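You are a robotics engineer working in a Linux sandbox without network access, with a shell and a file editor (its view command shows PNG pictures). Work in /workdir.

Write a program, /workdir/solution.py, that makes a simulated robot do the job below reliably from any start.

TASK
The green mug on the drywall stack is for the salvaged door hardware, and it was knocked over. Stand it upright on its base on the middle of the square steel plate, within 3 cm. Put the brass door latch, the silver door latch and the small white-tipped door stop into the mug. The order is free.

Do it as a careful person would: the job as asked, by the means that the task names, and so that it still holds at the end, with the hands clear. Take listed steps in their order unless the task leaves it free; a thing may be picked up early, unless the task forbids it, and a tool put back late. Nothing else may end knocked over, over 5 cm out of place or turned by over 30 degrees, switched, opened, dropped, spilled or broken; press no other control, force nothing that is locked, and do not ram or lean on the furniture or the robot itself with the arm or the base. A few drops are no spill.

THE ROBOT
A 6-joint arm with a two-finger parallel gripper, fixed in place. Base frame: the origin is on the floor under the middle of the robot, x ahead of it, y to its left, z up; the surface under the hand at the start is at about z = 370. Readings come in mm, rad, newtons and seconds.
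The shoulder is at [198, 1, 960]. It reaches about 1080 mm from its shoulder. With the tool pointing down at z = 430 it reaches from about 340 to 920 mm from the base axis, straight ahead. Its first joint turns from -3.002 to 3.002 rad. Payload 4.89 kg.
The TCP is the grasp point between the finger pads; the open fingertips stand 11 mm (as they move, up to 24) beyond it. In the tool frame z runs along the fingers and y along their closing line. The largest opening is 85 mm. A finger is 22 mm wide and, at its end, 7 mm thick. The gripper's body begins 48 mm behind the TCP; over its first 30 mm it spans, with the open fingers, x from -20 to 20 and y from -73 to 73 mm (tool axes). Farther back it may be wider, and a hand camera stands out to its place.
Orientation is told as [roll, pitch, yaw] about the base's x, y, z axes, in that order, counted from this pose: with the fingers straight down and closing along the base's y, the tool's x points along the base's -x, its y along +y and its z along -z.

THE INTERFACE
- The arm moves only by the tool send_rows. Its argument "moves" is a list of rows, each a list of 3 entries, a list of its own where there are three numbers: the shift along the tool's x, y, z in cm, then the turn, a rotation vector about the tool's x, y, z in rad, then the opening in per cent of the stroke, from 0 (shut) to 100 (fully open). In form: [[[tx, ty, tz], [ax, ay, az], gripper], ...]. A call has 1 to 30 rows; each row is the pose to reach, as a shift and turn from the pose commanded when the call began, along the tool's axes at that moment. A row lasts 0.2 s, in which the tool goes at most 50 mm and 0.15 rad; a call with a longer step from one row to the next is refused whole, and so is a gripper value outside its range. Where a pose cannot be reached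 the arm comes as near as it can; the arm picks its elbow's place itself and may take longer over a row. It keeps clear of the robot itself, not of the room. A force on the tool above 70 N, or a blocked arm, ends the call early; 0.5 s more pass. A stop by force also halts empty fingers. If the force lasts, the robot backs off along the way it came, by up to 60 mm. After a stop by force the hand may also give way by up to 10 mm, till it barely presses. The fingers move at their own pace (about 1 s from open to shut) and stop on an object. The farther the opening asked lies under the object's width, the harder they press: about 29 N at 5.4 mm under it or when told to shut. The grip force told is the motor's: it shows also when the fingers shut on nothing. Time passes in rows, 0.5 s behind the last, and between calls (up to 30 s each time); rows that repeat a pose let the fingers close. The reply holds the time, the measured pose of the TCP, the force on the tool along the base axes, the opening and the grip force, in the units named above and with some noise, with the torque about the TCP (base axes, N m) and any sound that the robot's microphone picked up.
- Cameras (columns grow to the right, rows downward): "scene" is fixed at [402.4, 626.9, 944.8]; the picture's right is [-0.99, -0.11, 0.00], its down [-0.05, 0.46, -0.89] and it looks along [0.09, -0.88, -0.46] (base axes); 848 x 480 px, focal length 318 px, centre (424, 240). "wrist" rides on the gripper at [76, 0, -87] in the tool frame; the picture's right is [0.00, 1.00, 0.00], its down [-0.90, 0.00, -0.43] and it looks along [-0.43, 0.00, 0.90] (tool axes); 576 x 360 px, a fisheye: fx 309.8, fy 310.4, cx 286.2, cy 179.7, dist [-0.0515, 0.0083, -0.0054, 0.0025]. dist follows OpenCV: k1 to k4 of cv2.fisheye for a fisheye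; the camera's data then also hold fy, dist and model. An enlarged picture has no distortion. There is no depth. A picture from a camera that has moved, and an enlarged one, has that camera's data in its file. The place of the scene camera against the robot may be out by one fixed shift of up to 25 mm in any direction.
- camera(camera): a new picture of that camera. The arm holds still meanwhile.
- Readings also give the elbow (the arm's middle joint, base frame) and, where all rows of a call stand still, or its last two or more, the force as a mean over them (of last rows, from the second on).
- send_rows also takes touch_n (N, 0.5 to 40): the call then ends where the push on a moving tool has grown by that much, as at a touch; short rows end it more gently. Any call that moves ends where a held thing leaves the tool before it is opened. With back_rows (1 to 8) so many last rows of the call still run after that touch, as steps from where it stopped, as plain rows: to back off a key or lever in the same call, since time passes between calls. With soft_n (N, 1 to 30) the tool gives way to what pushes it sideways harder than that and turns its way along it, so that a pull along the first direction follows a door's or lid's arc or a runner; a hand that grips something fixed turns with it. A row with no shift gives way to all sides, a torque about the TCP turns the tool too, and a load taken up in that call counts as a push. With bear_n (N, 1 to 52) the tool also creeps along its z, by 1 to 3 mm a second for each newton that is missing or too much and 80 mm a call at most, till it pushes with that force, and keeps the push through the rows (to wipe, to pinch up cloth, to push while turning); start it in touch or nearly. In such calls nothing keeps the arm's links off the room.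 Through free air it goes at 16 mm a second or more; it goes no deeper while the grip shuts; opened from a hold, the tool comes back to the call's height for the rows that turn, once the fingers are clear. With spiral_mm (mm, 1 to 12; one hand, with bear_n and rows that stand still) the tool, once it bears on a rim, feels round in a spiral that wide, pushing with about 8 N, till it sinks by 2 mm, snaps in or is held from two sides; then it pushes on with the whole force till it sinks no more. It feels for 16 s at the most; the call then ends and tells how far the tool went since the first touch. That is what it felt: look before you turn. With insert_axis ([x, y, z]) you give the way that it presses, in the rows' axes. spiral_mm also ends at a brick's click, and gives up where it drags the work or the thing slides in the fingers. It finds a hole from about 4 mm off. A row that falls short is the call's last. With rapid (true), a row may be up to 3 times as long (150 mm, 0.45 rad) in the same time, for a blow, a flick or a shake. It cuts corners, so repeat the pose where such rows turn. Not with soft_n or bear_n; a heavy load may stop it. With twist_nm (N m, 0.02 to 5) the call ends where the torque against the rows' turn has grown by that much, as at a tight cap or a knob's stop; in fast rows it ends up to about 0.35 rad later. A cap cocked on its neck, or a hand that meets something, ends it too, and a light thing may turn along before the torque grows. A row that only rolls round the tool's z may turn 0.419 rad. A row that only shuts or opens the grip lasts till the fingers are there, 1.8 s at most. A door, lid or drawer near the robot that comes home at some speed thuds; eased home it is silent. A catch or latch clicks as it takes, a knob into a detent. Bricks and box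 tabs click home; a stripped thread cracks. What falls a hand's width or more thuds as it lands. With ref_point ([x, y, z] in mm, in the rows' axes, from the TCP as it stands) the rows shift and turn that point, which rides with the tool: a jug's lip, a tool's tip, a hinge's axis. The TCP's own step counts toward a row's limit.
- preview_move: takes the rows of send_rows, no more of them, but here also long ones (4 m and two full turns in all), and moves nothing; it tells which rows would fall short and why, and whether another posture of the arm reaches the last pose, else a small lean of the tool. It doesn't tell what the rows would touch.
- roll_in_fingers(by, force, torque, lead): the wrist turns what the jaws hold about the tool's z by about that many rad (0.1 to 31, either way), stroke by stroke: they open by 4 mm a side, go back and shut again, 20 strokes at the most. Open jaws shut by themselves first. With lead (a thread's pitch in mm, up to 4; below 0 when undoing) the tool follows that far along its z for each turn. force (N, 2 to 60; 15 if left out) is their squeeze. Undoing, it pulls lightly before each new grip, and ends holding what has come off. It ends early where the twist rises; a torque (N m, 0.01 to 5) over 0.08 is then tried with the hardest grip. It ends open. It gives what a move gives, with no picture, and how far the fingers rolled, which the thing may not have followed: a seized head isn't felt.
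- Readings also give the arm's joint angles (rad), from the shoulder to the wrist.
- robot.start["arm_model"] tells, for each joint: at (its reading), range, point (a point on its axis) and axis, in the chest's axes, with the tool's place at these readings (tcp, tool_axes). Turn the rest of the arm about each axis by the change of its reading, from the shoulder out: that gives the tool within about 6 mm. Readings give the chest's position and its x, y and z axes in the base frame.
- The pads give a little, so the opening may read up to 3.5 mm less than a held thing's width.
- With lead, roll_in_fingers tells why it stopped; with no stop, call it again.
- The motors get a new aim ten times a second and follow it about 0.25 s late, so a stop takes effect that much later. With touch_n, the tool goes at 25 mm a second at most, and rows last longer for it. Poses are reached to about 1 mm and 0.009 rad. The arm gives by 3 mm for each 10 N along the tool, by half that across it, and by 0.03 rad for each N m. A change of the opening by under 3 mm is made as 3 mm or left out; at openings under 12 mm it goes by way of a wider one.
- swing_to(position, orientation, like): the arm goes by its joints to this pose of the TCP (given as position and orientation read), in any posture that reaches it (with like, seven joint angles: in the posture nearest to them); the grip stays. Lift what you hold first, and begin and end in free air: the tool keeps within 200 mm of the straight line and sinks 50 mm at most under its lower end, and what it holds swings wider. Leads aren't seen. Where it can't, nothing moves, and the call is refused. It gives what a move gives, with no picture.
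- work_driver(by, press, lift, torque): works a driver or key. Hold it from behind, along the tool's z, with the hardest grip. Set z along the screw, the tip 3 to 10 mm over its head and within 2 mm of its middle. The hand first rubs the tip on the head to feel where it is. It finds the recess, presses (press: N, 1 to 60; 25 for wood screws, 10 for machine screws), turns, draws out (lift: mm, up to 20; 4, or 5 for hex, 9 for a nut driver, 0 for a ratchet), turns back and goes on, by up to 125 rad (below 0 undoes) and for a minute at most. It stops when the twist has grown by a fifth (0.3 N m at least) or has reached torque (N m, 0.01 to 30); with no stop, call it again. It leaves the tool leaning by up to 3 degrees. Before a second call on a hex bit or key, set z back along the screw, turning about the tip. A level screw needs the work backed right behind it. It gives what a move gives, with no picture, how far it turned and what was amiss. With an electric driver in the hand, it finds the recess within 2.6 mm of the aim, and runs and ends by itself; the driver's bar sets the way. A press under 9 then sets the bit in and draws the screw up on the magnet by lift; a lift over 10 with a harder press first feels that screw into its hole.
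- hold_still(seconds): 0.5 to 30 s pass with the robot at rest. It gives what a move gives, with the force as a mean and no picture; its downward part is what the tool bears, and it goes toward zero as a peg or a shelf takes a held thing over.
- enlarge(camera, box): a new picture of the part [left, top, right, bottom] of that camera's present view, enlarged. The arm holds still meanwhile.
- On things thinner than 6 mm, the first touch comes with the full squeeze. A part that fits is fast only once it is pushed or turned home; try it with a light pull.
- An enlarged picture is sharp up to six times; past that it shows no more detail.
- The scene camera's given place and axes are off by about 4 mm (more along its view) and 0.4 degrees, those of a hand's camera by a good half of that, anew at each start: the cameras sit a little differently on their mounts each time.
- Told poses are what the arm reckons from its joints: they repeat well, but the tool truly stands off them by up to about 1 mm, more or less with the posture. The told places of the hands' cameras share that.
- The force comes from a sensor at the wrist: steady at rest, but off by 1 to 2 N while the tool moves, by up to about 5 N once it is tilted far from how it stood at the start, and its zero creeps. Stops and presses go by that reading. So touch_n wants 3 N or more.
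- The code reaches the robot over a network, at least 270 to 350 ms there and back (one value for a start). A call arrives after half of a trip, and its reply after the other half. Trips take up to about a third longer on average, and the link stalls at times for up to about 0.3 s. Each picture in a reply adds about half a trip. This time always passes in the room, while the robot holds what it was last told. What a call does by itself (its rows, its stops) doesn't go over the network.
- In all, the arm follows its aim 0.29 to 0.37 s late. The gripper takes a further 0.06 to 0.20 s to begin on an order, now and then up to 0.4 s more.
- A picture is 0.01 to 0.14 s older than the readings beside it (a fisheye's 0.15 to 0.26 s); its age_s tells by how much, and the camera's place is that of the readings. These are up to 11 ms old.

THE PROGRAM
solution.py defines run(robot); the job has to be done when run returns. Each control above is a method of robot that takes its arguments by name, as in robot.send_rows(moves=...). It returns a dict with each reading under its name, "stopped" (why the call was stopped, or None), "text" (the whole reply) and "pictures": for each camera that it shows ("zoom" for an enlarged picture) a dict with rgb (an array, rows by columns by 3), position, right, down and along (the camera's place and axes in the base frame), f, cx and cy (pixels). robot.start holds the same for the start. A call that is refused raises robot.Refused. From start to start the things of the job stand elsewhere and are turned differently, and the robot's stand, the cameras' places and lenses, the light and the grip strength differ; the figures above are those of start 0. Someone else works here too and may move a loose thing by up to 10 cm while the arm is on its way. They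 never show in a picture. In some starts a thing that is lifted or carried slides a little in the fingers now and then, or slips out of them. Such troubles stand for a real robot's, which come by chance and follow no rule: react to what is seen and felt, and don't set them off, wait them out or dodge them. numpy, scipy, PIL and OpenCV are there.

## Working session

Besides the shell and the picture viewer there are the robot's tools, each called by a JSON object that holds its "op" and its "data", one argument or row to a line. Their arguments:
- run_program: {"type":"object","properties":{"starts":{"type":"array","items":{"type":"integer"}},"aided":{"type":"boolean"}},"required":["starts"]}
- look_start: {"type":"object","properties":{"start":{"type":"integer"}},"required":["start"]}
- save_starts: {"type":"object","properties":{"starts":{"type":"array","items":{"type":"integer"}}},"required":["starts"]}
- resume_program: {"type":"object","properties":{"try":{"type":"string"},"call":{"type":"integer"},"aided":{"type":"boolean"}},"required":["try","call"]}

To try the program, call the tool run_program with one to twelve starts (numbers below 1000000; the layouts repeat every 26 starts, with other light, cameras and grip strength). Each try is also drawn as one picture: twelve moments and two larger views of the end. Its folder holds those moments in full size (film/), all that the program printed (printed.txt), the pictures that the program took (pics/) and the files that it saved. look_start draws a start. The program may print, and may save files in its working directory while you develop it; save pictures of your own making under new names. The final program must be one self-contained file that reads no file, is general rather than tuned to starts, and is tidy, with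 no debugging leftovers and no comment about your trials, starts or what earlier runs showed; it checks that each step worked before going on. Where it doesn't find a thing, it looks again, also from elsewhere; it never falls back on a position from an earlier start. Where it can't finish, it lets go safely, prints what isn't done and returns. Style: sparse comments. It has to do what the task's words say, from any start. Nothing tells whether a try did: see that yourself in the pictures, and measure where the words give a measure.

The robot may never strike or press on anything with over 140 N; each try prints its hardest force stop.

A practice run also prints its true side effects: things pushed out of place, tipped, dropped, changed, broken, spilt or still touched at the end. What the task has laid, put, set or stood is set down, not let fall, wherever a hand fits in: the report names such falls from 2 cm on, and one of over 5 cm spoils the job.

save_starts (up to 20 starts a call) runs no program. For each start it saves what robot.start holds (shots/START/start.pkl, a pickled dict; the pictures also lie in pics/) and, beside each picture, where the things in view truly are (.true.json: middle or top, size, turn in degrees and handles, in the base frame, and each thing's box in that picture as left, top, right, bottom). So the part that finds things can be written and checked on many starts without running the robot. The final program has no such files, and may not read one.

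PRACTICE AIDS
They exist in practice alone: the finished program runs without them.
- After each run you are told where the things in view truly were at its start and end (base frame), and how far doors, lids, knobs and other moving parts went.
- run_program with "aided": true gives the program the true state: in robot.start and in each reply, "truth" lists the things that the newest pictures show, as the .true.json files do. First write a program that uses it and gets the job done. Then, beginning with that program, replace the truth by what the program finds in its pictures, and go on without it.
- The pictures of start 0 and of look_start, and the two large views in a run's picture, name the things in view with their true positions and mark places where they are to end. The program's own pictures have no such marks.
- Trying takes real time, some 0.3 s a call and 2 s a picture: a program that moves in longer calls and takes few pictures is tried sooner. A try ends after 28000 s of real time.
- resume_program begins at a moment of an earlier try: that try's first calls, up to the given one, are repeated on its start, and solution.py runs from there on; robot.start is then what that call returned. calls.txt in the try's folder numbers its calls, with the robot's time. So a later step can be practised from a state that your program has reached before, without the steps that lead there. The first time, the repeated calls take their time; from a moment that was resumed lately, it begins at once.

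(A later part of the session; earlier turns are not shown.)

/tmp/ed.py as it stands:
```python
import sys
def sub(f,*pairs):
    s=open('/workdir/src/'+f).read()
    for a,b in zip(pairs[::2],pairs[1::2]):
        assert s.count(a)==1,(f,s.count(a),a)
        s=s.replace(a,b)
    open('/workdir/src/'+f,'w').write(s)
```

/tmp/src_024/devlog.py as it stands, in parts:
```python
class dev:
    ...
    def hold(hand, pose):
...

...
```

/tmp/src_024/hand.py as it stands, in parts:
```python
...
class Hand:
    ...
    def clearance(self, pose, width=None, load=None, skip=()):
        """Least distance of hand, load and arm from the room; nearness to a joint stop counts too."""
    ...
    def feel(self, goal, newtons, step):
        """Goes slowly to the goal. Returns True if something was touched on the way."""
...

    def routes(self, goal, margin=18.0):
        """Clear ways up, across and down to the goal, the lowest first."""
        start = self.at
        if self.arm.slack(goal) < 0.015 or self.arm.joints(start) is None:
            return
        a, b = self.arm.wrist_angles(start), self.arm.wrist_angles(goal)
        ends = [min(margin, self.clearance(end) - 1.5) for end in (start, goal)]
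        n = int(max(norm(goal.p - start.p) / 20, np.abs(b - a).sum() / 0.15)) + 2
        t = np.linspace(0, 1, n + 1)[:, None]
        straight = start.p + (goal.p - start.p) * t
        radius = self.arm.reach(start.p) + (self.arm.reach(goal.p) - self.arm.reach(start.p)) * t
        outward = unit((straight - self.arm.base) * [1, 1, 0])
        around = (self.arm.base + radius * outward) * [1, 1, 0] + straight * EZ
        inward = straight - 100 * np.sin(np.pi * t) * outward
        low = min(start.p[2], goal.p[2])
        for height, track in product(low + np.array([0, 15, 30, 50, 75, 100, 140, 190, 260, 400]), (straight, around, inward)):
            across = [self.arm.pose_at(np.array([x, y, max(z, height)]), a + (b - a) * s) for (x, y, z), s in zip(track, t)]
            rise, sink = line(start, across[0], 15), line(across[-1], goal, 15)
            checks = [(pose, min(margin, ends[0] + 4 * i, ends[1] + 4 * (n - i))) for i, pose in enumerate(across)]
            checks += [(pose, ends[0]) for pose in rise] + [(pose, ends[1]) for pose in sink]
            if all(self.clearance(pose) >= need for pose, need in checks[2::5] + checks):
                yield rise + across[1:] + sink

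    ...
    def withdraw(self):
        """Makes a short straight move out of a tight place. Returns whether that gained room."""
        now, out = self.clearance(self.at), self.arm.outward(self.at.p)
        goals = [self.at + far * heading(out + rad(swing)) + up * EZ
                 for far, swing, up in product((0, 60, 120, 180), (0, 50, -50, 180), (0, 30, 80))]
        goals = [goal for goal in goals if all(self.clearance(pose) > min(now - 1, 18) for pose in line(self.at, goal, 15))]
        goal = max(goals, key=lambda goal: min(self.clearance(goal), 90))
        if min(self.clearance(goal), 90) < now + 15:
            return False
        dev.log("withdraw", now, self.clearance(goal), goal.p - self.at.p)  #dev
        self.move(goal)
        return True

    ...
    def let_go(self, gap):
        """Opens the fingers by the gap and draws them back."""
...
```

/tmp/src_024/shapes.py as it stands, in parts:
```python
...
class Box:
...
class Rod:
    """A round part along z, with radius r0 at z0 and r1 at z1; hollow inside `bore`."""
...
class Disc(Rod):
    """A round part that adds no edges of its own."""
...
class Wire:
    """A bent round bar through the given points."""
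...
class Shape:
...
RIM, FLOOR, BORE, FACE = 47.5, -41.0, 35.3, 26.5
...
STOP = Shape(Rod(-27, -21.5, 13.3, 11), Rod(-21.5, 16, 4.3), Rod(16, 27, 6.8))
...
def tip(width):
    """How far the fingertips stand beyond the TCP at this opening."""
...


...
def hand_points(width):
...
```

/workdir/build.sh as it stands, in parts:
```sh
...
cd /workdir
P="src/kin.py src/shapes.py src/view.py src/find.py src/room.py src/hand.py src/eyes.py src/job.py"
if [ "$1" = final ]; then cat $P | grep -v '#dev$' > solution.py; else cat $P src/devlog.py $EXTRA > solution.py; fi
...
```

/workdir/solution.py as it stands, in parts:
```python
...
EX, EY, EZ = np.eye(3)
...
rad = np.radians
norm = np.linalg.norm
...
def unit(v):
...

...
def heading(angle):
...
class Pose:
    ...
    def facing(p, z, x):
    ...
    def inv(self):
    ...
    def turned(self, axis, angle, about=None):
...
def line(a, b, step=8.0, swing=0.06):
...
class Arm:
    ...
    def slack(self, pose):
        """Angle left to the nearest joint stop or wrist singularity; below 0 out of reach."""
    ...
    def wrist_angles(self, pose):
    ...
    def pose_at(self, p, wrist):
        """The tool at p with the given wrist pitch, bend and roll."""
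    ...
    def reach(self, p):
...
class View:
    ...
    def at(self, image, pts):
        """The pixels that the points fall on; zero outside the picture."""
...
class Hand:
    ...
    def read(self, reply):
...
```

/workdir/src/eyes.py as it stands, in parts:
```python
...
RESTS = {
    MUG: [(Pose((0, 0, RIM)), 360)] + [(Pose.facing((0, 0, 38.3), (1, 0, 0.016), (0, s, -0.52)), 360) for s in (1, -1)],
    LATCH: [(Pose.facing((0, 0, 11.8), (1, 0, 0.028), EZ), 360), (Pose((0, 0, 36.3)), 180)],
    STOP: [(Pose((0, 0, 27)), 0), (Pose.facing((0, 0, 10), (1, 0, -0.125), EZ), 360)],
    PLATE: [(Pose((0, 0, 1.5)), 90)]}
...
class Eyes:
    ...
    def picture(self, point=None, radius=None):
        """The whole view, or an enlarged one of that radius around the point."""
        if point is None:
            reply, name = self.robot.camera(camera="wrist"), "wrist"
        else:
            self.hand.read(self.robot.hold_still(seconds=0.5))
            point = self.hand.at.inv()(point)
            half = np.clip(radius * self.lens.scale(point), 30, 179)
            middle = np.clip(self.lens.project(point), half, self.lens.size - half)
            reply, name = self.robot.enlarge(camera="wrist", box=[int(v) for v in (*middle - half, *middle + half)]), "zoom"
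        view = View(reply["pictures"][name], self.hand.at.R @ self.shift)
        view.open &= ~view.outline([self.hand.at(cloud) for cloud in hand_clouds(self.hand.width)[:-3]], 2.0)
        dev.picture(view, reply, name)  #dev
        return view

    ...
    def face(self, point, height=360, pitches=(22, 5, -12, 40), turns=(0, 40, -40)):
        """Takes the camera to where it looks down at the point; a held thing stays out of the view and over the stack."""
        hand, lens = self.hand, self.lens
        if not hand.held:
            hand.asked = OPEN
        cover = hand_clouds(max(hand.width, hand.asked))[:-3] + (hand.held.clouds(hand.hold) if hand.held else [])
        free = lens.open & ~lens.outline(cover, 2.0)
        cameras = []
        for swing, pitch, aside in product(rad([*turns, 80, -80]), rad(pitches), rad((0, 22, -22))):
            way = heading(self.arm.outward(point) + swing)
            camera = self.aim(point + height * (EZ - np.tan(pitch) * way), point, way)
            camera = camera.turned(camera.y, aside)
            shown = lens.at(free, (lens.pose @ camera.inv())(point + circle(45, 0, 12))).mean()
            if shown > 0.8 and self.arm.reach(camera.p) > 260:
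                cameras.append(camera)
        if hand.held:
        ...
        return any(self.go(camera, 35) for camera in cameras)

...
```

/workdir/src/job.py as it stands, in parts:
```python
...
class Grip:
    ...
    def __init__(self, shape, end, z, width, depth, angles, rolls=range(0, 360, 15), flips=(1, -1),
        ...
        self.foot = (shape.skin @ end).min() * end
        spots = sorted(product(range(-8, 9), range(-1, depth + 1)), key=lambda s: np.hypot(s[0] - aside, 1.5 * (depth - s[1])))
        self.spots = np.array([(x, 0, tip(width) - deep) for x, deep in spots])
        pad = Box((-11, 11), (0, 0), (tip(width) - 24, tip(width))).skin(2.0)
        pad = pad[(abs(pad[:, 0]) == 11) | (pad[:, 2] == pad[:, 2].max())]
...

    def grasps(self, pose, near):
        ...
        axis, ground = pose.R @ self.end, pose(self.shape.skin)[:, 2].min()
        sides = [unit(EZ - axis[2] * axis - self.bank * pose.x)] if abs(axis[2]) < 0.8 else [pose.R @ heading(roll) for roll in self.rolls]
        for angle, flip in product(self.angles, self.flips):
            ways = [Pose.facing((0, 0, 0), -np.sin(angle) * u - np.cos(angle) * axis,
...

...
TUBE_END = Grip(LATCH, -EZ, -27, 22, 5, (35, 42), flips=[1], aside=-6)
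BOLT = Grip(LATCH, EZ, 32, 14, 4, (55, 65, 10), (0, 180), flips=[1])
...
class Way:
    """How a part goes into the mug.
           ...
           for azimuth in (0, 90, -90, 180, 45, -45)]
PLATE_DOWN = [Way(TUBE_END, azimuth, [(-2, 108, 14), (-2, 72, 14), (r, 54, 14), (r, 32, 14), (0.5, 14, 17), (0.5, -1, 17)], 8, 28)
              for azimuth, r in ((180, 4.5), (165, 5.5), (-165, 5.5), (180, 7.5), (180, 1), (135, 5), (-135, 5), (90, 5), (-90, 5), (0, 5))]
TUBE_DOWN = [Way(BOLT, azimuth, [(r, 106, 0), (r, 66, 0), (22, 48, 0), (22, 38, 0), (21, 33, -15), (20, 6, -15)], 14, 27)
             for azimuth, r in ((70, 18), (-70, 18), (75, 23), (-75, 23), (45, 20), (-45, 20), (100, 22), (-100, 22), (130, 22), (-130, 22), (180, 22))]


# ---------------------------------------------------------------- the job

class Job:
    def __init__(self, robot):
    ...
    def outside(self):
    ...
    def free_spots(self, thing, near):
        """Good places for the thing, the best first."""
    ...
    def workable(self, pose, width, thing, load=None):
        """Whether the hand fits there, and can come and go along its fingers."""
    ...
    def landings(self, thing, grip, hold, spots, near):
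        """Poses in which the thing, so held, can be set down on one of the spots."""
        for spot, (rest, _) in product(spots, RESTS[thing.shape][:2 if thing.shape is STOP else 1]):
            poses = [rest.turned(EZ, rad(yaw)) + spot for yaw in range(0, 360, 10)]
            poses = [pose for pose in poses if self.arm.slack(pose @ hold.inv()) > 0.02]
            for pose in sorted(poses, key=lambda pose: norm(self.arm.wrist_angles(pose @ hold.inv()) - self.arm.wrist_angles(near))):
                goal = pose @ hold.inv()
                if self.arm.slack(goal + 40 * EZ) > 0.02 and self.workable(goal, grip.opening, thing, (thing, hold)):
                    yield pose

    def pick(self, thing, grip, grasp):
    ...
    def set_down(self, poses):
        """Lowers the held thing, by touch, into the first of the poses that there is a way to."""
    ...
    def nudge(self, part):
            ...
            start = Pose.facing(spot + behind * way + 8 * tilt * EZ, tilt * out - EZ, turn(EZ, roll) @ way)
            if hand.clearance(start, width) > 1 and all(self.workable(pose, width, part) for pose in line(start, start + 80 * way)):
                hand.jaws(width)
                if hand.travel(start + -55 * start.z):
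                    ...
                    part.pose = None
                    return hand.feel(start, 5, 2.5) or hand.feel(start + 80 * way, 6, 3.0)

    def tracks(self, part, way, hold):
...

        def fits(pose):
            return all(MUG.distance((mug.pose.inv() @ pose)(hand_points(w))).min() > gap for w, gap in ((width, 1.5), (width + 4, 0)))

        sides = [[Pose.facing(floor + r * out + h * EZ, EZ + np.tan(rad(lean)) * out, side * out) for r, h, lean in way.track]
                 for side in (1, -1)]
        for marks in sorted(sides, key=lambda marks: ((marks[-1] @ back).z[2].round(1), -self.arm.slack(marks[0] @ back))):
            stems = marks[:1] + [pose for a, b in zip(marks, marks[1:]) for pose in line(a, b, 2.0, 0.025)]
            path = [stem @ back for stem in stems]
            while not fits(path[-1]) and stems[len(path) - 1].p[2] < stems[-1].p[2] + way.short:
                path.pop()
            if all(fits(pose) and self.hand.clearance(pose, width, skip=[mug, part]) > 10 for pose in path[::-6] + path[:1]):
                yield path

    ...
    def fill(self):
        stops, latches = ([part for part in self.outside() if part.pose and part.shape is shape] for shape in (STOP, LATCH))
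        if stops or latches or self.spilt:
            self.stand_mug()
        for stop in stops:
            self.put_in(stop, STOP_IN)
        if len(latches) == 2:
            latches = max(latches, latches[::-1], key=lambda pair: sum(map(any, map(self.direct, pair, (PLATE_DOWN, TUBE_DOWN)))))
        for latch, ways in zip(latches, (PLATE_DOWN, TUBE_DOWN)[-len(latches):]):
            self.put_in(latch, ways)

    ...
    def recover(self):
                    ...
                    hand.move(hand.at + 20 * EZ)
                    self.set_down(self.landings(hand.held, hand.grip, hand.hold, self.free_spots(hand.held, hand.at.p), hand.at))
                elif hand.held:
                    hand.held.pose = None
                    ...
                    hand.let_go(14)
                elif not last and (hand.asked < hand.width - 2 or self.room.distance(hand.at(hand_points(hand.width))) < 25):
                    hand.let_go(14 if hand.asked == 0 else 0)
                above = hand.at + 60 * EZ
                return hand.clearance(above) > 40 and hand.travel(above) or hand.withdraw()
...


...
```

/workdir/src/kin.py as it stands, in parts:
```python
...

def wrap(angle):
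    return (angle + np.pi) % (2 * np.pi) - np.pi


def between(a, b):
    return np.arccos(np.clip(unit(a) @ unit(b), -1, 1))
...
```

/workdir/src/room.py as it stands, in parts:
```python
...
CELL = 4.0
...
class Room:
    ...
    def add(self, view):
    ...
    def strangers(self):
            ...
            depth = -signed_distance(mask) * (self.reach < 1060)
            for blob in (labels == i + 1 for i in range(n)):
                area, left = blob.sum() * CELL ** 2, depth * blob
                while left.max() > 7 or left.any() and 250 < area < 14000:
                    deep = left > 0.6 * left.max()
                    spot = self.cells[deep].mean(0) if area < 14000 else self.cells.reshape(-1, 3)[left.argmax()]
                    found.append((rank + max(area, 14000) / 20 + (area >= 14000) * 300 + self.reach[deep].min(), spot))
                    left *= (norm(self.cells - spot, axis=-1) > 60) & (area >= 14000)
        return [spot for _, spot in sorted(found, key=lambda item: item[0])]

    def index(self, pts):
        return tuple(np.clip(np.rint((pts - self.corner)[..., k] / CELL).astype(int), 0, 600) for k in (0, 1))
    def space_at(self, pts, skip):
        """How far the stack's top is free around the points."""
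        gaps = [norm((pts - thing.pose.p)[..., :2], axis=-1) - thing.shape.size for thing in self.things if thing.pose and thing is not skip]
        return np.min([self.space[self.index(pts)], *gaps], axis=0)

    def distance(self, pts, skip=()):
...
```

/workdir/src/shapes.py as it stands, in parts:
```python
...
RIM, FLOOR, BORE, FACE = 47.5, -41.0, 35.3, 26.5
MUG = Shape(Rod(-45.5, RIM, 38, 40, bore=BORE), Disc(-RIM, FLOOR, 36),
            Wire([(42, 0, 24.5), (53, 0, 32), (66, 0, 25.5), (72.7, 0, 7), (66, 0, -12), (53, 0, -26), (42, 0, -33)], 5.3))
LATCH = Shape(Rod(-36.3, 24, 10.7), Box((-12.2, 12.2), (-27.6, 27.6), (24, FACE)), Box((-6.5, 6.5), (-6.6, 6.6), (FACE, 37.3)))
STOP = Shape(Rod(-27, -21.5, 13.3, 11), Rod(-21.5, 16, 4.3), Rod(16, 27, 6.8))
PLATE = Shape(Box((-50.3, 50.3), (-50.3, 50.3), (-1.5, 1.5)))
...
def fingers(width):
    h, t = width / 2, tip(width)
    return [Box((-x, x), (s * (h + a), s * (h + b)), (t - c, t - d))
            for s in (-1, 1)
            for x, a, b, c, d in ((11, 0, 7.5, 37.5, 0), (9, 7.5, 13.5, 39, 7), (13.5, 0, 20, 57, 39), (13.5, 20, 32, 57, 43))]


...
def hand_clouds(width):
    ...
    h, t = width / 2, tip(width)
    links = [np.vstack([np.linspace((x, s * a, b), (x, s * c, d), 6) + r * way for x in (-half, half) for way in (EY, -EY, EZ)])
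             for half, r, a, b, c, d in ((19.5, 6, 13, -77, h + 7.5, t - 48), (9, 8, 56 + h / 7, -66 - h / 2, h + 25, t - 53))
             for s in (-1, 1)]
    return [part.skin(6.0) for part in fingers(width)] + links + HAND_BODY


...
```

```bash
cd /workdir; cp -r src /tmp/src_pre_tidy; cat > /tmp/tidy.py <<'EOF'
from ed import sub
sub('shapes.py',
'''MUG = Shape(Rod(-45.5, RIM, 38, 40, bore=BORE), Disc(-RIM, FLOOR, 36),
            Wire([(42, 0, 24.5), (53, 0, 32), (66, 0, 25.5), (72.7, 0, 7), (66, 0, -12), (53, 0, -26), (42, 0, -33)], 5.3))
LATCH = Shape(Rod(-36.3, 24, 10.7), Box((-12.2, 12.2), (-27.6, 27.6), (24, FACE)), Box((-6.5, 6.5), (-6.6, 6.6), (FACE, 37.3)))
''',
'''HANDLE = [(42, 0, 24.5), (53, 0, 32), (66, 0, 25.5), (72.7, 0, 7), (66, 0, -12), (53, 0, -26), (42, 0, -33)]
MUG = Shape(Rod(-45.5, RIM, 38, 40, bore=BORE), Disc(-RIM, FLOOR, 36), Wire(HANDLE, 5.3))
LATCH = Shape(Rod(-36.3, 24, 10.7), Box((-12.2, 12.2), (-27.6, 27.6), (24, FACE)),
              Box((-6.5, 6.5), (-6.6, 6.6), (FACE, 37.3)))
''',
'''    h, t = width / 2, tip(width)
    return [Box((-x, x), (s * (h + a), s * (h + b)), (t - c, t - d))
            for s in (-1, 1)
            for x, a, b, c, d in ((11, 0, 7.5, 37.5, 0), (9, 7.5, 13.5, 39, 7), (13.5, 0, 20, 57, 39), (13.5, 20, 32, 57, 43))]
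''',
'''    blocks = (11, 0, 7.5, 37.5, 0), (9, 7.5, 13.5, 39, 7), (13.5, 0, 20, 57, 39), (13.5, 20, 32, 57, 43)
    h, t = width / 2, tip(width)
    return [Box((-half, half), (side * (h + inner), side * (h + outer)), (t - back, t - front))
            for side in (-1, 1) for half, inner, outer, back, front in blocks]
''',
'''    links = [np.vstack([np.linspace((x, s * a, b), (x, s * c, d), 6) + r * way for x in (-half, half) for way in (EY, -EY, EZ)])
             for half, r, a, b, c, d in ((19.5, 6, 13, -77, h + 7.5, t - 48), (9, 8, 56 + h / 7, -66 - h / 2, h + 25, t - 53))
             for s in (-1, 1)]
''',
'''    bars = (19.5, 6, 13, -77, h + 7.5, t - 48), (9, 8, 56 + h / 7, -66 - h / 2, h + 25, t - 53)
    links = [np.vstack([np.linspace((x, side * y0, z0), (x, side * y1, z1), 6) + r * way
                        for x in (-half, half) for way in (EY, -EY, EZ)])
             for half, r, y0, z0, y1, z1 in bars for side in (-1, 1)]
''')
sub('room.py',
'''            for blob in (labels == i + 1 for i in range(n)):
                area, left = blob.sum() * CELL ** 2, depth * blob
                while left.max() > 7 or left.any() and 250 < area < 14000:
                    deep = left > 0.6 * left.max()
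                    spot = self.cells[deep].mean(0) if area < 14000 else self.cells.reshape(-1, 3)[left.argmax()]
                    found.append((rank + max(area, 14000) / 20 + (area >= 14000) * 300 + self.reach[deep].min(), spot))
                    left *= (norm(self.cells - spot, axis=-1) > 60) & (area >= 14000)
''',
'''            for blob in (labels == i + 1 for i in range(n)):
                area, left = blob.sum() * CELL ** 2, depth * blob
                if 250 < area < 14000 and left.any():
                    core = left > 0.6 * left.max()
                    found.append((rank + self.reach[core].min(), self.cells[core].mean(0)))
                while area >= 14000 and left.max() > 7:
                    core, spot = left > 0.6 * left.max(), self.cells.reshape(-1, 3)[left.argmax()]
                    found.append((rank + area / 20 - 400 + self.reach[core].min(), spot))
                    left *= norm(self.cells - spot, axis=-1) > 60
''',
'''        gaps = [norm((pts - thing.pose.p)[..., :2], axis=-1) - thing.shape.size for thing in self.things if thing.pose and thing is not skip]
''',
'''        gaps = [norm((pts - thing.pose.p)[..., :2], axis=-1) - thing.shape.size
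                for thing in self.things if thing.pose and thing is not skip]
''')
sub('hand.py',
'''        low = min(start.p[2], goal.p[2])
        for height, track in product(low + np.array([0, 15, 30, 50, 75, 100, 140, 190, 260, 400]), (straight, around, inward)):
            across = [self.arm.pose_at(np.array([x, y, max(z, height)]), a + (b - a) * s) for (x, y, z), s in zip(track, t)]
''',
'''        heights = min(start.p[2], goal.p[2]) + np.array([0, 15, 30, 50, 75, 100, 140, 190, 260, 400])
        for height, track in product(heights, (straight, around, inward)):
            across = [self.arm.pose_at(np.array([x, y, max(z, height)]), a + (b - a) * s)
                      for (x, y, z), s in zip(track, t)]
''',
'''        goals = [goal for goal in goals if all(self.clearance(pose) > min(now - 1, 18) for pose in line(self.at, goal, 15))]
''',
'''        goals = [goal for goal in goals
                 if all(self.clearance(pose) > min(now - 1, 18) for pose in line(self.at, goal, 15))]
''')
sub('eyes.py',
'''            reply, name = self.robot.enlarge(camera="wrist", box=[int(v) for v in (*middle - half, *middle + half)]), "zoom"
''',
'''            box = [int(v) for v in (*middle - half, *middle + half)]
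            reply, name = self.robot.enlarge(camera="wrist", box=box), "zoom"
''',
'''"""Takes the camera to where it looks down at the point; a held thing stays out of the view and over the stack."""''',
'''"""Takes the camera to look down at the point; a held thing stays out of the view and over the stack."""''')
sub('job.py',
'''        spots = sorted(product(range(-8, 9), range(-1, depth + 1)), key=lambda s: np.hypot(s[0] - aside, 1.5 * (depth - s[1])))
''',
'''        spots = sorted(product(range(-8, 9), range(-1, depth + 1)),
                       key=lambda spot: np.hypot(spot[0] - aside, 1.5 * (depth - spot[1])))
''',
'''        sides = [unit(EZ - axis[2] * axis - self.bank * pose.x)] if abs(axis[2]) < 0.8 else [pose.R @ heading(roll) for roll in self.rolls]
''',
'''        if abs(axis[2]) < 0.8:
            sides = [unit(EZ - axis[2] * axis - self.bank * pose.x)]
        else:
            sides = [pose.R @ heading(roll) for roll in self.rolls]
''',
'''PLATE_DOWN = [Way(TUBE_END, azimuth, [(-2, 108, 14), (-2, 72, 14), (r, 54, 14), (r, 32, 14), (0.5, 14, 17), (0.5, -1, 17)], 8, 28)
              for azimuth, r in ((180, 4.5), (165, 5.5), (-165, 5.5), (180, 7.5), (180, 1), (135, 5), (-135, 5), (90, 5), (-90, 5), (0, 5))]
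TUBE_DOWN = [Way(BOLT, azimuth, [(r, 106, 0), (r, 66, 0), (22, 48, 0), (22, 38, 0), (21, 33, -15), (20, 6, -15)], 14, 27)
             for azimuth, r in ((70, 18), (-70, 18), (75, 23), (-75, 23), (45, 20), (-45, 20), (100, 22), (-100, 22), (130, 22), (-130, 22), (180, 22))]
''',
'''PLATE_DOWN = [
    Way(TUBE_END, azimuth, [(-2, 108, 14), (-2, 72, 14), (r, 54, 14), (r, 32, 14), (0.5, 14, 17), (0.5, -1, 17)], 8, 28)
    for azimuth, r in ((180, 4.5), (165, 5.5), (-165, 5.5), (180, 7.5), (180, 1),
                       (135, 5), (-135, 5), (90, 5), (-90, 5), (0, 5))]
TUBE_DOWN = [
    Way(BOLT, azimuth, [(r, 106, 0), (r, 66, 0), (22, 48, 0), (22, 38, 0), (21, 33, -15), (20, 6, -15)], 14, 27)
    for azimuth, r in ((70, 18), (-70, 18), (75, 23), (-75, 23), (45, 20), (-45, 20),
                       (100, 22), (-100, 22), (130, 22), (-130, 22), (180, 22))]
''',
'''        for spot, (rest, _) in product(spots, RESTS[thing.shape][:2 if thing.shape is STOP else 1]):
            poses = [rest.turned(EZ, rad(yaw)) + spot for yaw in range(0, 360, 10)]
            poses = [pose for pose in poses if self.arm.slack(pose @ hold.inv()) > 0.02]
            for pose in sorted(poses, key=lambda pose: norm(self.arm.wrist_angles(pose @ hold.inv()) - self.arm.wrist_angles(near))):
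                goal = pose @ hold.inv()
                if self.arm.slack(goal + 40 * EZ) > 0.02 and self.workable(goal, grip.opening, thing, (thing, hold)):
                    yield pose
''',
'''        arm = self.arm
        for spot, (rest, _) in product(spots, RESTS[thing.shape][:2 if thing.shape is STOP else 1]):
            goals = [(rest.turned(EZ, rad(yaw)) + spot) @ hold.inv() for yaw in range(0, 360, 10)]
            goals = [goal for goal in goals if arm.slack(goal) > 0.02 and arm.slack(goal + 40 * EZ) > 0.02]
            for goal in sorted(goals, key=lambda goal: norm(arm.wrist_angles(goal) - arm.wrist_angles(near))):
                if self.workable(goal, grip.opening, thing, (thing, hold)):
                    yield goal @ hold
''',
'''            if hand.clearance(start, width) > 1 and all(self.workable(pose, width, part) for pose in line(start, start + 80 * way)):
''',
'''            stroke = line(start, start + 80 * way)
            if hand.clearance(start, width) > 1 and all(self.workable(pose, width, part) for pose in stroke):
''',
'''or hand.feel(start + 80 * way, 6, 3.0)''','''or hand.feel(stroke[-1], 6, 3.0)''',
'''        def fits(pose):
            return all(MUG.distance((mug.pose.inv() @ pose)(hand_points(w))).min() > gap for w, gap in ((width, 1.5), (width + 4, 0)))

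        sides = [[Pose.facing(floor + r * out + h * EZ, EZ + np.tan(rad(lean)) * out, side * out) for r, h, lean in way.track]
                 for side in (1, -1)]
        for marks in sorted(sides, key=lambda marks: ((marks[-1] @ back).z[2].round(1), -self.arm.slack(marks[0] @ back))):
''',
'''        def fits(pose):
            return all(MUG.distance((mug.pose.inv() @ pose)(hand_points(opening))).min() > gap
                       for opening, gap in ((width, 1.5), (width + 4, 0)))

        sides = [[Pose.facing(floor + r * out + h * EZ, EZ + np.tan(rad(lean)) * out, side * out)
                  for r, h, lean in way.track] for side in (1, -1)]
        sides.sort(key=lambda marks: ((marks[-1] @ back).z[2].round(1), -self.arm.slack(marks[0] @ back)))
        for marks in sides:
''',
'''            if all(fits(pose) and self.hand.clearance(pose, width, skip=[mug, part]) > 10 for pose in path[::-6] + path[:1]):
''',
'''            checks = path[::-6] + path[:1]
            if all(fits(pose) and self.hand.clearance(pose, width, skip=[mug, part]) > 10 for pose in checks):
''',
'''        stops, latches = ([part for part in self.outside() if part.pose and part.shape is shape] for shape in (STOP, LATCH))
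        if stops or latches or self.spilt:
''',
'''        found = [part for part in self.outside() if part.pose]
        stops, latches = ([part for part in found if part.shape is shape] for shape in (STOP, LATCH))
        if found or self.spilt:
''',
'''        if len(latches) == 2:
            latches = max(latches, latches[::-1], key=lambda pair: sum(map(any, map(self.direct, pair, (PLATE_DOWN, TUBE_DOWN)))))
        for latch, ways in zip(latches, (PLATE_DOWN, TUBE_DOWN)[-len(latches):]):
''',
'''        roles = (PLATE_DOWN, TUBE_DOWN)[-len(latches):]
        if len(latches) == 2:
            latches = max(latches, latches[::-1], key=lambda order: sum(map(any, map(self.direct, order, roles))))
        for latch, ways in zip(latches, roles):
''',
'''                    self.set_down(self.landings(hand.held, hand.grip, hand.hold, self.free_spots(hand.held, hand.at.p), hand.at))
''',
'''                    spots = self.free_spots(hand.held, hand.at.p)
                    self.set_down(self.landings(hand.held, hand.grip, hand.hold, spots, hand.at))
''',
'''                elif not last and (hand.asked < hand.width - 2 or self.room.distance(hand.at(hand_points(hand.width))) < 25):
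                    hand.let_go(14 if hand.asked == 0 else 0)
''',
'''                elif not last:
                    squeezing = hand.asked < hand.width - 2
                    if squeezing or self.room.distance(hand.at(hand_points(hand.width))) < 25:
                        hand.let_go(14 if hand.asked == 0 else 0)
''')
EOF
python3 /tmp/tidy.py 2>&1 || PYTHONPATH=. python3 /tmp/tidy.py; ./build.sh final;  awk 'length>120 {print FNR": "length": "$0}' solution.py
```

```text
1313 solution.py
```

```bash
cd /workdir; python3 - <<'EOF'
from ed import sub
sub('room.py','''if 250 < area < 14000 and left.any():''','''if area < 14000 and left.max() > (0 if area > 250 else 7):''')
EOF
./build.sh; (timeout 560 python3 mock.py $(seq 0 2 25) > /tmp/m1.txt 2>&1 & timeout 560 python3 mock.py $(seq 1 2 25) > /tmp/m2.txt 2>&1; wait); cat /tmp/m1.txt /tmp/m2.txt | grep -c "off 0 sim"; cat /tmp/m1.txt /tmp/m2.txt | grep -v "off 0 sim" | grep -v ^cpu; sed -n '/def strangers/,/def index/p' src/room.py
python3 - <<'EOF'
import ast,re
src=open('/workdir/solution.py').read().split('class dev:')[0]
src='\n'.join(l for l in src.split('\n') if not l.endswith('#dev'))
t=ast.parse(src)
names=set()
for n in ast.walk(t):
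    if isinstance(n,(ast.FunctionDef,ast.ClassDef)): names.add(n.name)
    if isinstance(n,ast.Name) and isinstance(n.ctx,ast.Store): names.add(n.id)
    if isinstance(n,ast.Attribute) and isinstance(n.ctx,ast.Store): names.add(n.attr)
    if isinstance(n,ast.alias): names.add(n.asname or n.name)
    if isinstance(n,ast.arg): names.add(n.arg)
print([n for n in names if len(re.findall(r'\b'+n+r'\b',src))<2])
EOF
```

```text
1402 solution.py
26
    def strangers(self):
        """Places of whatever lies on the stack unexplained; small lone things first."""
        found = []
        for mask, rank in ((self.height > 0, 0), (self.odd, 300)):
            labels, n = ndimage.label(mask)
            depth = -signed_distance(mask) * (self.reach < 1060)
            for blob in (labels == i + 1 for i in range(n)):
                area, left = blob.sum() * CELL ** 2, depth * blob
                if area < 14000 and left.max() > (0 if area > 250 else 7):
                    core = left > 0.6 * left.max()
                    found.append((rank + self.reach[core].min(), self.cells[core].mean(0)))
                while area >= 14000 and left.max() > 7:
                    core, spot = left > 0.6 * left.max(), self.cells.reshape(-1, 3)[left.argmax()]
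                    found.append((rank + area / 20 - 400 + self.reach[core].min(), spot))
                    left *= norm(self.cells - spot, axis=-1) > 60
        return [spot for _, spot in sorted(found, key=lambda item: item[0])]

    def index(self, pts):
['__matmul__', '__add__', 'run', 'wrap', '__call__']
```

```bash
cd /workdir; python3 - <<'EOF'
from ed import sub
sub('kin.py','''def wrap(angle):
    return (angle + np.pi) % (2 * np.pi) - np.pi


''','')
EOF
./build.sh final; cp solution.py /tmp/final_a.py; rm -rf /tmp/src_a; cp -r src /tmp/src_a; grep -n "open(\|dev\b\|print" solution.py
```

```text
1309 solution.py
1291:                print("Setback:", setback)
1304:            print("Setback:", setback)
1307:        print(f"Not done: a {part.name} is not in the mug.")
1309:        print("Not done: the mug is not standing on the plate.")
```

{"op": "run_program", "data": {
  "starts": [100,101]
}}

```text
start 100: the program ran to its end; ended at 449 s after 220 calls; force stops 0; side effects: none; picture: runs/025_start100/film.png
truly, at the start (base frame, mm): mug middle [748.0, -337.0, 401.0], turned 88.0 degrees; square steel cover middle [902.0, -131.0, 371.0], turned -46.0 degrees; door stop middle [751.0, -462.0, 397.0], turned 166.0 degrees; door latch middle [445.0, -87.0, 382.0], turned -51.0 degrees; door latch middle [469.0, -578.0, 382.0], turned 67.0 degrees
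truly, at the end (base frame, mm): mug middle [891.0, -115.0, 420.0], turned 129.0 degrees; square steel cover middle [902.0, -131.0, 371.0], turned -46.0 degrees; door stop middle [906.0, -109.0, 407.0], turned 105.0 degrees; door latch middle [901.0, -140.0, 418.0], turned 81.0 degrees; door latch middle [894.0, -123.0, 436.0], turned -27.0 degrees; drywall screw box middle [850.0, -375.0, 412.0], turned 90.0 degrees
truly, parts that move: bit case lid turns from 0 (shut) to 120 (open) degrees: -0 at the start, -0 to -0 on the way, -0 at the end

start 101: the program ran to its end; ended at 398 s after 199 calls; force stops 0; side effects: none; picture: runs/025_start101/film.png
truly, at the start (base frame, mm): mug middle [578.0, -381.0, 401.0], turned 44.0 degrees; square steel cover middle [631.0, -298.0, 371.0], turned -174.0 degrees; door stop middle [474.0, -620.0, 397.0], turned 6.0 degrees; door latch middle [676.0, -173.0, 382.0], turned -112.0 degrees; door latch middle [344.0, -502.0, 382.0], turned -49.0 degrees
truly, at the end (base frame, mm): mug middle [642.0, -285.0, 420.0], turned 41.0 degrees; square steel cover middle [631.0, -298.0, 371.0], turned -174.0 degrees; door stop middle [638.0, -279.0, 407.0], turned -50.0 degrees; door latch middle [622.0, -287.0, 436.0], turned -55.0 degrees; door latch middle [625.0, -306.0, 418.0], turned 62.0 degrees; drywall screw box middle [622.0, -481.0, 412.0], turned 45.0 degrees
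truly, parts that move: bit case lid turns from 0 (shut) to 120 (open) degrees: -0 at the start, -0 to -0 on the way, -0 at the end
```

View /workdir/runs/025_start100/film.png

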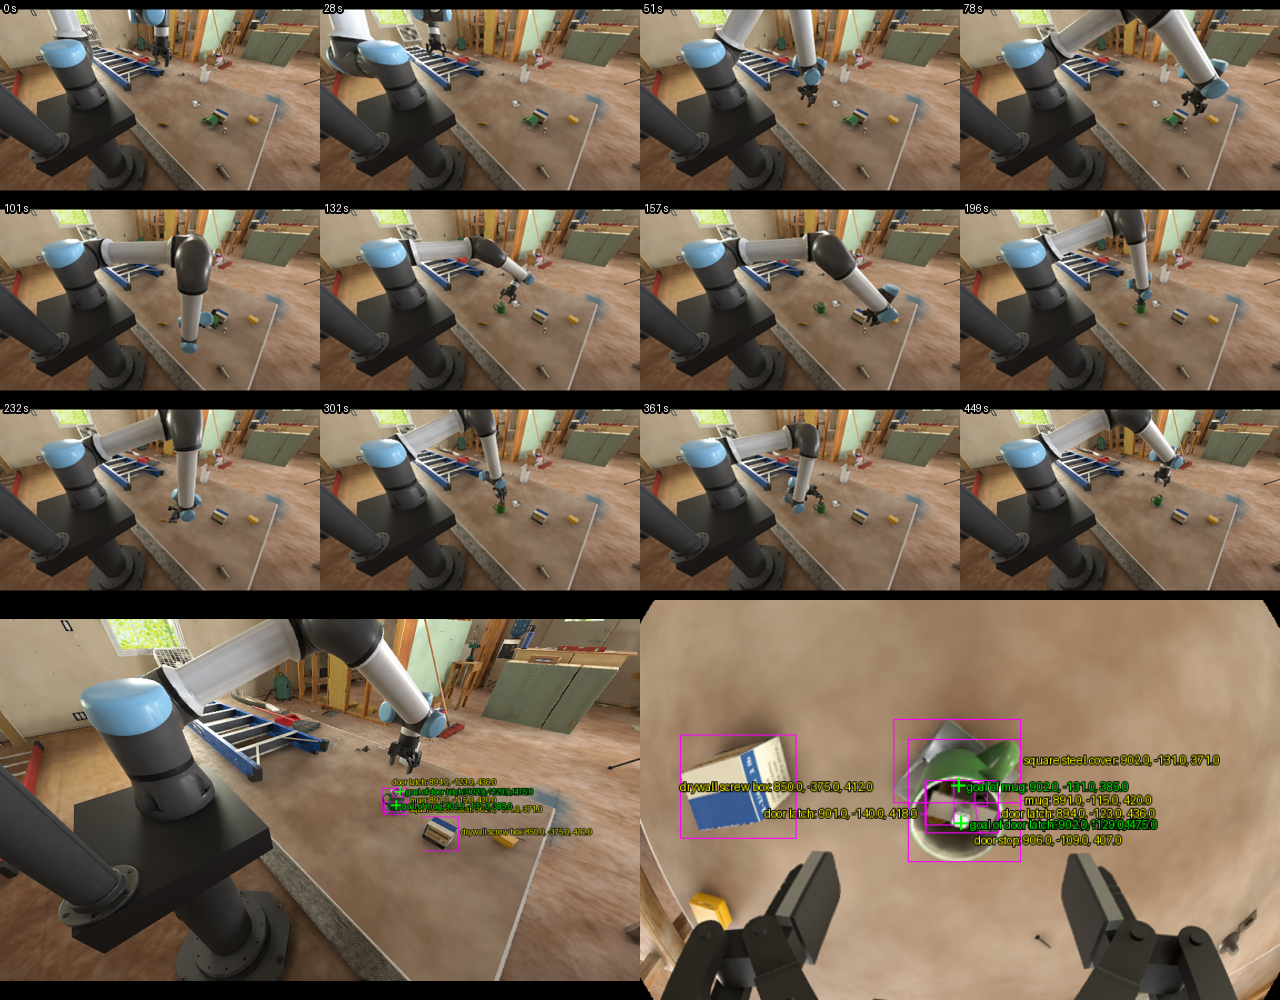

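```bash
cd /workdir; for d in runs/025_*; do echo $d; cat $d/printed.txt; ls $d; done
```

```text
runs/025_start100
calls.txt
film
film.png
pics
printed.txt
solution.py
runs/025_start101
calls.txt
film
film.png
pics
printed.txt
solution.py
```

```bash
cd /workdir; for d in runs/019_* runs/021_* runs/024_*; do echo -n "${d#runs/}:$(grep 'off plate' $d/log.txt | tail -1 | awk '{print $NF}') "; done; echo
```

```text
019_start0: 019_start10: 019_start11: 019_start12: 019_start2: 019_start3: 019_start4: 019_start5: 019_start6: 019_start7: 019_start8: 019_start9: 021_start14:0.99 021_start15:0.9 021_start16:2.26 021_start17:0.6 021_start18:1.33 021_start19:2.27 021_start20:1.65 021_start21:1.61 021_start22:1.63 021_start23:1.1 021_start24:2.77 021_start25:0.81 024_start26:1.34 024_start27:2.06 024_start28:4.09 024_start29:1.18 024_start30:0.83 024_start31:0.87 024_start32:0.96 024_start33:1.72 024_start34:1.67 024_start40:0.44 024_start43:1.69 024_start49:3.8 grep: runs/019_start0/log.txt: No such file or directory
grep: runs/019_start10/log.txt: No such file or directory
grep: runs/019_start11/log.txt: No such file or directory
grep: runs/019_start12/log.txt: No such file or directory
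grep: runs/019_start2/log.txt: No such file or directory
grep: runs/019_start3/log.txt: No such file or directory
grep: runs/019_start4/log.txt: No such file or directory
grep: runs/019_start5/log.txt: No such file or directory
grep: runs/019_start6/log.txt: No such file or directory
grep: runs/019_start7/log.txt: No such file or directory
grep: runs/019_start8/log.txt: No such file or directory
grep: runs/019_start9/log.txt: No such file or directory
```

{"op": "run_program", "data": {
  "starts": [102,103,104,105,106,107,108,109,110,111,112,113]
}}

```text
start 102: the program ran to its end; ended at 713 s after 398 calls; force stops 0; side effects: none; picture: runs/026_start102/film.png
truly, at the start (base frame, mm): mug middle [798.0, -50.0, 401.0], turned 88.0 degrees; square steel cover middle [990.0, 168.0, 371.0], turned 13.0 degrees; door stop middle [610.0, -198.0, 397.0], turned -9.0 degrees; door latch middle [532.0, 95.0, 382.0], turned -87.0 degrees; door latch middle [572.0, -110.0, 382.0], turned -2.0 degrees
truly, at the end (base frame, mm): mug middle [972.0, 175.0, 420.0], turned 160.0 degrees; square steel cover middle [990.0, 168.0, 371.0], turned 13.0 degrees; door stop middle [982.0, 189.0, 407.0], turned -46.0 degrees; door latch middle [993.0, 162.0, 418.0], turned 116.0 degrees; door latch middle [976.0, 170.0, 436.0], turned -13.0 degrees; drywall screw box middle [900.0, -88.0, 412.0], turned 90.0 degrees
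truly, parts that move: bit case lid turns from 0 (shut) to 120 (open) degrees: -0 at the start, -0 to -0 on the way, -0 at the end
Setback: the door stop slipped out of the fingers
Setback: the door stop slipped out of the fingers
Setback: the door latch isn't where it was

start 103: the program ran to its end; ended at 418 s after 218 calls; force stops 0; side effects: none; picture: runs/026_start103/film.png
truly, at the start (base frame, mm): mug middle [572.0, -377.0, 401.0], turned 43.0 degrees; square steel cover middle [688.0, -339.0, 371.0], turned 40.0 degrees; door stop middle [357.0, -342.0, 397.0], turned 175.0 degrees; door latch middle [581.0, -142.0, 382.0], turned 27.0 degrees; door latch middle [197.0, -525.0, 382.0], turned -146.0 degrees
truly, at the end (base frame, mm): mug middle [702.0, -326.0, 420.0], turned 40.0 degrees; square steel cover middle [688.0, -339.0, 371.0], turned 40.0 degrees; door stop middle [697.0, -320.0, 407.0], turned 98.0 degrees; door latch middle [684.0, -347.0, 418.0], turned 63.0 degrees; door latch middle [682.0, -328.0, 435.0], turned -71.0 degrees; drywall screw box middle [617.0, -476.0, 412.0], turned 45.0 degrees

start 104: the program ran to its end; ended at 546 s after 275 calls; force stops 0; side effects: none; picture: runs/026_start104/film.png
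truly, at the start (base frame, mm): mug middle [550.0, -355.0, 401.0], turned 43.0 degrees; square steel cover middle [732.0, -98.0, 371.0], turned -67.0 degrees; door stop middle [444.0, -560.0, 397.0], turned -167.0 degrees; door latch middle [633.0, -183.0, 382.0], turned -160.0 degrees; door latch middle [234.0, -571.0, 382.0], turned 104.0 degrees
truly, at the end (base frame, mm): mug middle [742.0, -82.0, 420.0], turned 60.0 degrees; square steel cover middle [732.0, -98.0, 371.0], turned -67.0 degrees; door stop middle [742.0, -79.0, 407.0], turned 123.0 degrees; door latch middle [727.0, -109.0, 418.0], turned 63.0 degrees; door latch middle [722.0, -90.0, 437.0], turned -27.0 degrees; drywall screw box middle [595.0, -454.0, 412.0], turned 45.0 degrees
truly, parts that move: bit case lid turns from 0 (shut) to 120 (open) degrees: -0 at the start, -0 to -0 on the way, -0 at the end
Setback: the door latch isn't where it was

start 105: the program ran to its end; ended at 418 s after 207 calls; force stops 0; side effects: none; picture: runs/026_start105/film.png
truly, at the start (base frame, mm): mug middle [748.0, -249.0, 401.0], turned 88.0 degrees; square steel cover middle [1003.0, -108.0, 371.0], turned 86.0 degrees; door stop middle [627.0, -682.0, 397.0], turned 44.0 degrees; door latch middle [421.0, 16.0, 382.0], turned 107.0 degrees; door latch middle [647.0, -349.0, 382.0], turned -134.0 degrees
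truly, at the end (base frame, mm): mug middle [989.0, -95.0, 420.0], turned 139.0 degrees; square steel cover middle [1003.0, -108.0, 371.0], turned 86.0 degrees; door stop middle [1003.0, -86.0, 407.0], turned 113.0 degrees; door latch middle [1005.0, -114.0, 418.0], turned 91.0 degrees; door latch middle [990.0, -101.0, 436.0], turned -30.0 degrees; drywall screw box middle [850.0, -287.0, 412.0], turned 90.0 degrees; drywall screw middle [1166.0, -137.0, 373.0], turned 34.0 degrees; carton flap middle [1354.0, -2.0, 583.0], turned to 0.0 degrees (shut 88.0, open 0.0)
truly, parts that move: carton flap turns from 88 (shut) to 0 (open) degrees: 0 at the start, 0 to 0 on the way, 0 at the end; bit case lid turns from 0 (shut) to 120 (open) degrees: -0 at the start, -0 to -0 on the way, -0 at the end; carton side flap turns from 0 (shut) to 170 (open) degrees: 8 at the start, 8 to 8 on the way, 8 at the end

start 106: the program ran to its end; ended at 1392 s after 721 calls; force stops 0; side effects: none; picture: runs/026_start106/film.png
truly, at the start (base frame, mm): mug middle [668.0, -461.0, 401.0], turned 43.0 degrees; square steel cover middle [875.0, -451.0, 371.0], turned 45.0 degrees; door stop middle [581.0, -742.0, 397.0], turned 25.0 degrees; door latch middle [535.0, -222.0, 382.0], turned -44.0 degrees; door latch middle [444.0, -376.0, 382.0], turned 150.0 degrees
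truly, at the end (base frame, mm): mug middle [887.0, -437.0, 420.0], turned 49.0 degrees; square steel cover middle [875.0, -451.0, 371.0], turned 45.0 degrees; door stop middle [872.0, -452.0, 390.0], turned 124.0 degrees; door latch middle [874.0, -437.0, 418.0], turned -97.0 degrees; door latch middle [875.0, -465.0, 429.0], turned 101.0 degrees; drywall screw box middle [713.0, -560.0, 412.0], turned 45.0 degrees; drywall screw middle [1045.0, -674.0, 373.0], turned -11.0 degrees
truly, parts that move: bit case lid turns from 0 (shut) to 120 (open) degrees: -0 at the start, -0 to -0 on the way, -0 at the end
Setback: the door stop slipped out of the fingers
Setback: the door stop slipped out of the fingers
Setback: the door stop slipped out of the fingers
Setback: the door stop slipped out of the fingers
Setback: the door stop slipped out of the fingers
Setback: found no room for the door latch in the mug

start 107: the program ran to its end; ended at 547 s after 284 calls; force stops 0; side effects: none; picture: runs/026_start107/film.png
truly, at the start (base frame, mm): mug middle [703.0, -508.0, 401.0], turned 43.0 degrees; square steel cover middle [861.0, -149.0, 371.0], turned -173.0 degrees; door stop middle [565.0, -728.0, 397.0], turned -74.0 degrees; door latch middle [595.0, -258.0, 382.0], turned 166.0 degrees; door latch middle [353.0, -670.0, 382.0], turned 133.0 degrees
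truly, at the end (base frame, mm): mug middle [871.0, -133.0, 420.0], turned 59.0 degrees; square steel cover middle [861.0, -149.0, 371.0], turned -173.0 degrees; door stop middle [858.0, -129.0, 407.0], turned 23.0 degrees; door latch middle [865.0, -156.0, 418.0], turned 106.0 degrees; door latch middle [849.0, -146.0, 435.0], turned -16.0 degrees
truly, parts that move: bit case lid turns from 0 (shut) to 120 (open) degrees: -0 at the start, -0 to -0 on the way, -0 at the end
Setback: the door latch slipped out of the fingers

start 108: the program ran to its end; ended at 711 s after 364 calls; force stops 0; side effects: none; picture: runs/026_start108/film.png
truly, at the start (base frame, mm): mug middle [748.0, -407.0, 401.0], turned 88.0 degrees; square steel cover middle [987.0, -152.0, 371.0], turned 38.0 degrees; door stop middle [541.0, -724.0, 397.0], turned -100.0 degrees; door latch middle [640.0, -155.0, 382.0], turned 160.0 degrees; door latch middle [471.0, -475.0, 382.0], turned -125.0 degrees
truly, at the end (base frame, mm): mug middle [975.0, -139.0, 420.0], turned 126.0 degrees; square steel cover middle [987.0, -152.0, 371.0], turned 38.0 degrees; door stop middle [990.0, -133.0, 407.0], turned -133.0 degrees; door latch middle [998.0, -148.0, 436.0], turned -158.0 degrees; door latch middle [985.0, -162.0, 418.0], turned 88.0 degrees; drywall screw box middle [850.0, -445.0, 412.0], turned 90.0 degrees; drywall screw middle [1166.0, -337.0, 373.0], turned 34.0 degrees; carton flap middle [1354.0, -202.0, 583.0], turned to 0.0 degrees (shut 88.0, open 0.0)
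truly, parts that move: carton flap turns from 88 (shut) to 0 (open) degrees: 0 at the start, 0 to 0 on the way, 0 at the end; carton side flap turns from 0 (shut) to 170 (open) degrees: 8 at the start, 8 to 8 on the way, 8 at the end
Setback: the mug isn't where it was
Setback: the door latch isn't where it was

start 109: the program ran to its end; ended at 650 s after 336 calls; force stops 0; side effects: none; picture: runs/026_start109/film.png
truly, at the start (base frame, mm): mug middle [655.0, -389.0, 401.0], turned 43.0 degrees; square steel cover middle [688.0, -257.0, 371.0], turned -178.0 degrees; door stop middle [383.0, -447.0, 397.0], turned -25.0 degrees; door latch middle [827.0, 63.0, 382.0], turned 51.0 degrees; door latch middle [463.0, -400.0, 382.0], turned 104.0 degrees
truly, at the end (base frame, mm): mug middle [702.0, -245.0, 420.0], turned 39.0 degrees; square steel cover middle [688.0, -257.0, 371.0], turned -178.0 degrees; door stop middle [697.0, -238.0, 407.0], turned -101.0 degrees; door latch middle [684.0, -265.0, 418.0], turned 67.0 degrees; door latch middle [681.0, -247.0, 436.0], turned -44.0 degrees; drywall screw box middle [700.0, -488.0, 412.0], turned 45.0 degrees
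Setback: the door latch isn't where it was
Setback: the door latch slipped out of the fingers

start 110: the program ran to its end; ended at 556 s after 286 calls; force stops 0; side effects: none; picture: runs/026_start110/film.png
truly, at the start (base frame, mm): mug middle [629.0, -363.0, 401.0], turned 43.0 degrees; square steel cover middle [827.0, -337.0, 371.0], turned 175.0 degrees; door stop middle [392.0, -387.0, 397.0], turned -180.0 degrees; door latch middle [762.0, -65.0, 382.0], turned -34.0 degrees; door latch middle [511.0, -468.0, 382.0], turned -160.0 degrees
truly, at the end (base frame, mm): mug middle [837.0, -322.0, 420.0], turned 50.0 degrees; square steel cover middle [827.0, -337.0, 371.0], turned 175.0 degrees; door stop middle [834.0, -319.0, 407.0], turned 109.0 degrees; door latch middle [820.0, -344.0, 418.0], turned 57.0 degrees; door latch middle [818.0, -325.0, 436.0], turned -56.0 degrees; drywall screw box middle [674.0, -462.0, 412.0], turned 45.0 degrees
Setback: found no room for the door latch in the mug

start 111: the program ran to its end; ended at 680 s after 333 calls; force stops 0; side effects: none; picture: runs/026_start111/film.png
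truly, at the start (base frame, mm): mug middle [678.0, 590.0, 401.0], turned 133.0 degrees; square steel cover middle [529.0, 829.0, 371.0], turned 113.0 degrees; door stop middle [841.0, 477.0, 397.0], turned -12.0 degrees; door latch middle [395.0, 356.0, 382.0], turned 113.0 degrees; door latch middle [544.0, 368.0, 382.0], turned -129.0 degrees
truly, at the end (base frame, mm): mug middle [522.0, 844.0, 420.0], turned 109.0 degrees; square steel cover middle [529.0, 829.0, 371.0], turned 113.0 degrees; door stop middle [515.0, 843.0, 407.0], turned 59.0 degrees; door latch middle [542.0, 828.0, 418.0], turned -179.0 degrees; door latch middle [516.0, 821.0, 418.0], turned 18.0 degrees; drywall screw middle [709.0, 869.0, 373.0], turned 79.0 degrees; drywall screw box middle [776.0, 635.0, 412.0], turned 135.0 degrees; carton flap middle [747.0, 1097.0, 583.0], turned to 0.0 degrees (shut 88.0, open 0.0)
truly, parts that move: bit case lid turns from 0 (shut) to 120 (open) degrees: -0 at the start, -0 to -0 on the way, -0 at the end; carton flap turns from 88 (shut) to 0 (open) degrees: 0 at the start, 0 to 0 on the way, 0 at the end
Setback: the door latch isn't where it was

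start 112: the program ran to its end; ended at 947 s after 519 calls; force stops 0; side effects: none; picture: runs/026_start112/film.png
truly, at the start (base frame, mm): mug middle [748.0, -182.0, 401.0], turned 88.0 degrees; square steel cover middle [1013.0, 1.0, 371.0], turned 87.0 degrees; door stop middle [684.0, -478.0, 397.0], turned -60.0 degrees; door latch middle [463.0, 251.0, 382.0], turned -67.0 degrees; door latch middle [441.0, -405.0, 382.0], turned -109.0 degrees
truly, at the end (base frame, mm): mug middle [1000.0, 13.0, 420.0], turned 137.0 degrees; square steel cover middle [1013.0, 1.0, 371.0], turned 87.0 degrees; door stop middle [1011.0, 21.0, 407.0], turned -168.0 degrees; door latch middle [1013.0, -9.0, 418.0], turned 93.0 degrees; door latch middle [1003.0, 7.0, 437.0], turned -16.0 degrees; drywall screw box middle [850.0, -220.0, 412.0], turned 90.0 degrees; drywall screw middle [1166.0, 63.0, 373.0], turned 34.0 degrees; carton flap middle [1354.0, 198.0, 583.0], turned to 0.0 degrees (shut 88.0, open 0.0)
truly, parts that move: bit case lid turns from 0 (shut) to 120 (open) degrees: -0 at the start, -0 to -0 on the way, -0 at the end; carton flap turns from 88 (shut) to 0 (open) degrees: 0 at the start, 0 to 0 on the way, 0 at the end
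Setback: the door stop slipped out of the fingers
Setback: the door stop slipped out of the fingers
Setback: the door stop slipped out of the fingers
Setback: the door latch isn't where it was

start 113: the program ran to its end; ended at 410 s after 203 calls; force stops 0; side effects: none; picture: runs/026_start113/film.png
truly, at the start (base frame, mm): mug middle [789.0, -594.0, 401.0], turned 43.0 degrees; square steel cover middle [870.0, -462.0, 371.0], turned 17.0 degrees; door stop middle [622.0, -607.0, 397.0], turned 160.0 degrees; door latch middle [818.0, -268.0, 382.0], turned -42.0 degrees; door latch middle [544.0, -619.0, 382.0], turned 131.0 degrees
truly, at the end (base frame, mm): mug middle [883.0, -449.0, 420.0], turned 40.0 degrees; square steel cover middle [870.0, -462.0, 371.0], turned 18.0 degrees; door stop middle [877.0, -441.0, 407.0], turned 93.0 degrees; door latch middle [866.0, -470.0, 418.0], turned 63.0 degrees; door latch middle [862.0, -451.0, 436.0], turned -47.0 degrees; drywall screw box middle [834.0, -693.0, 412.0], turned 45.0 degrees
truly, parts that move: bit case lid turns from 0 (shut) to 120 (open) degrees: -0 at the start, -0 to -0 on the way, -0 at the end
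```

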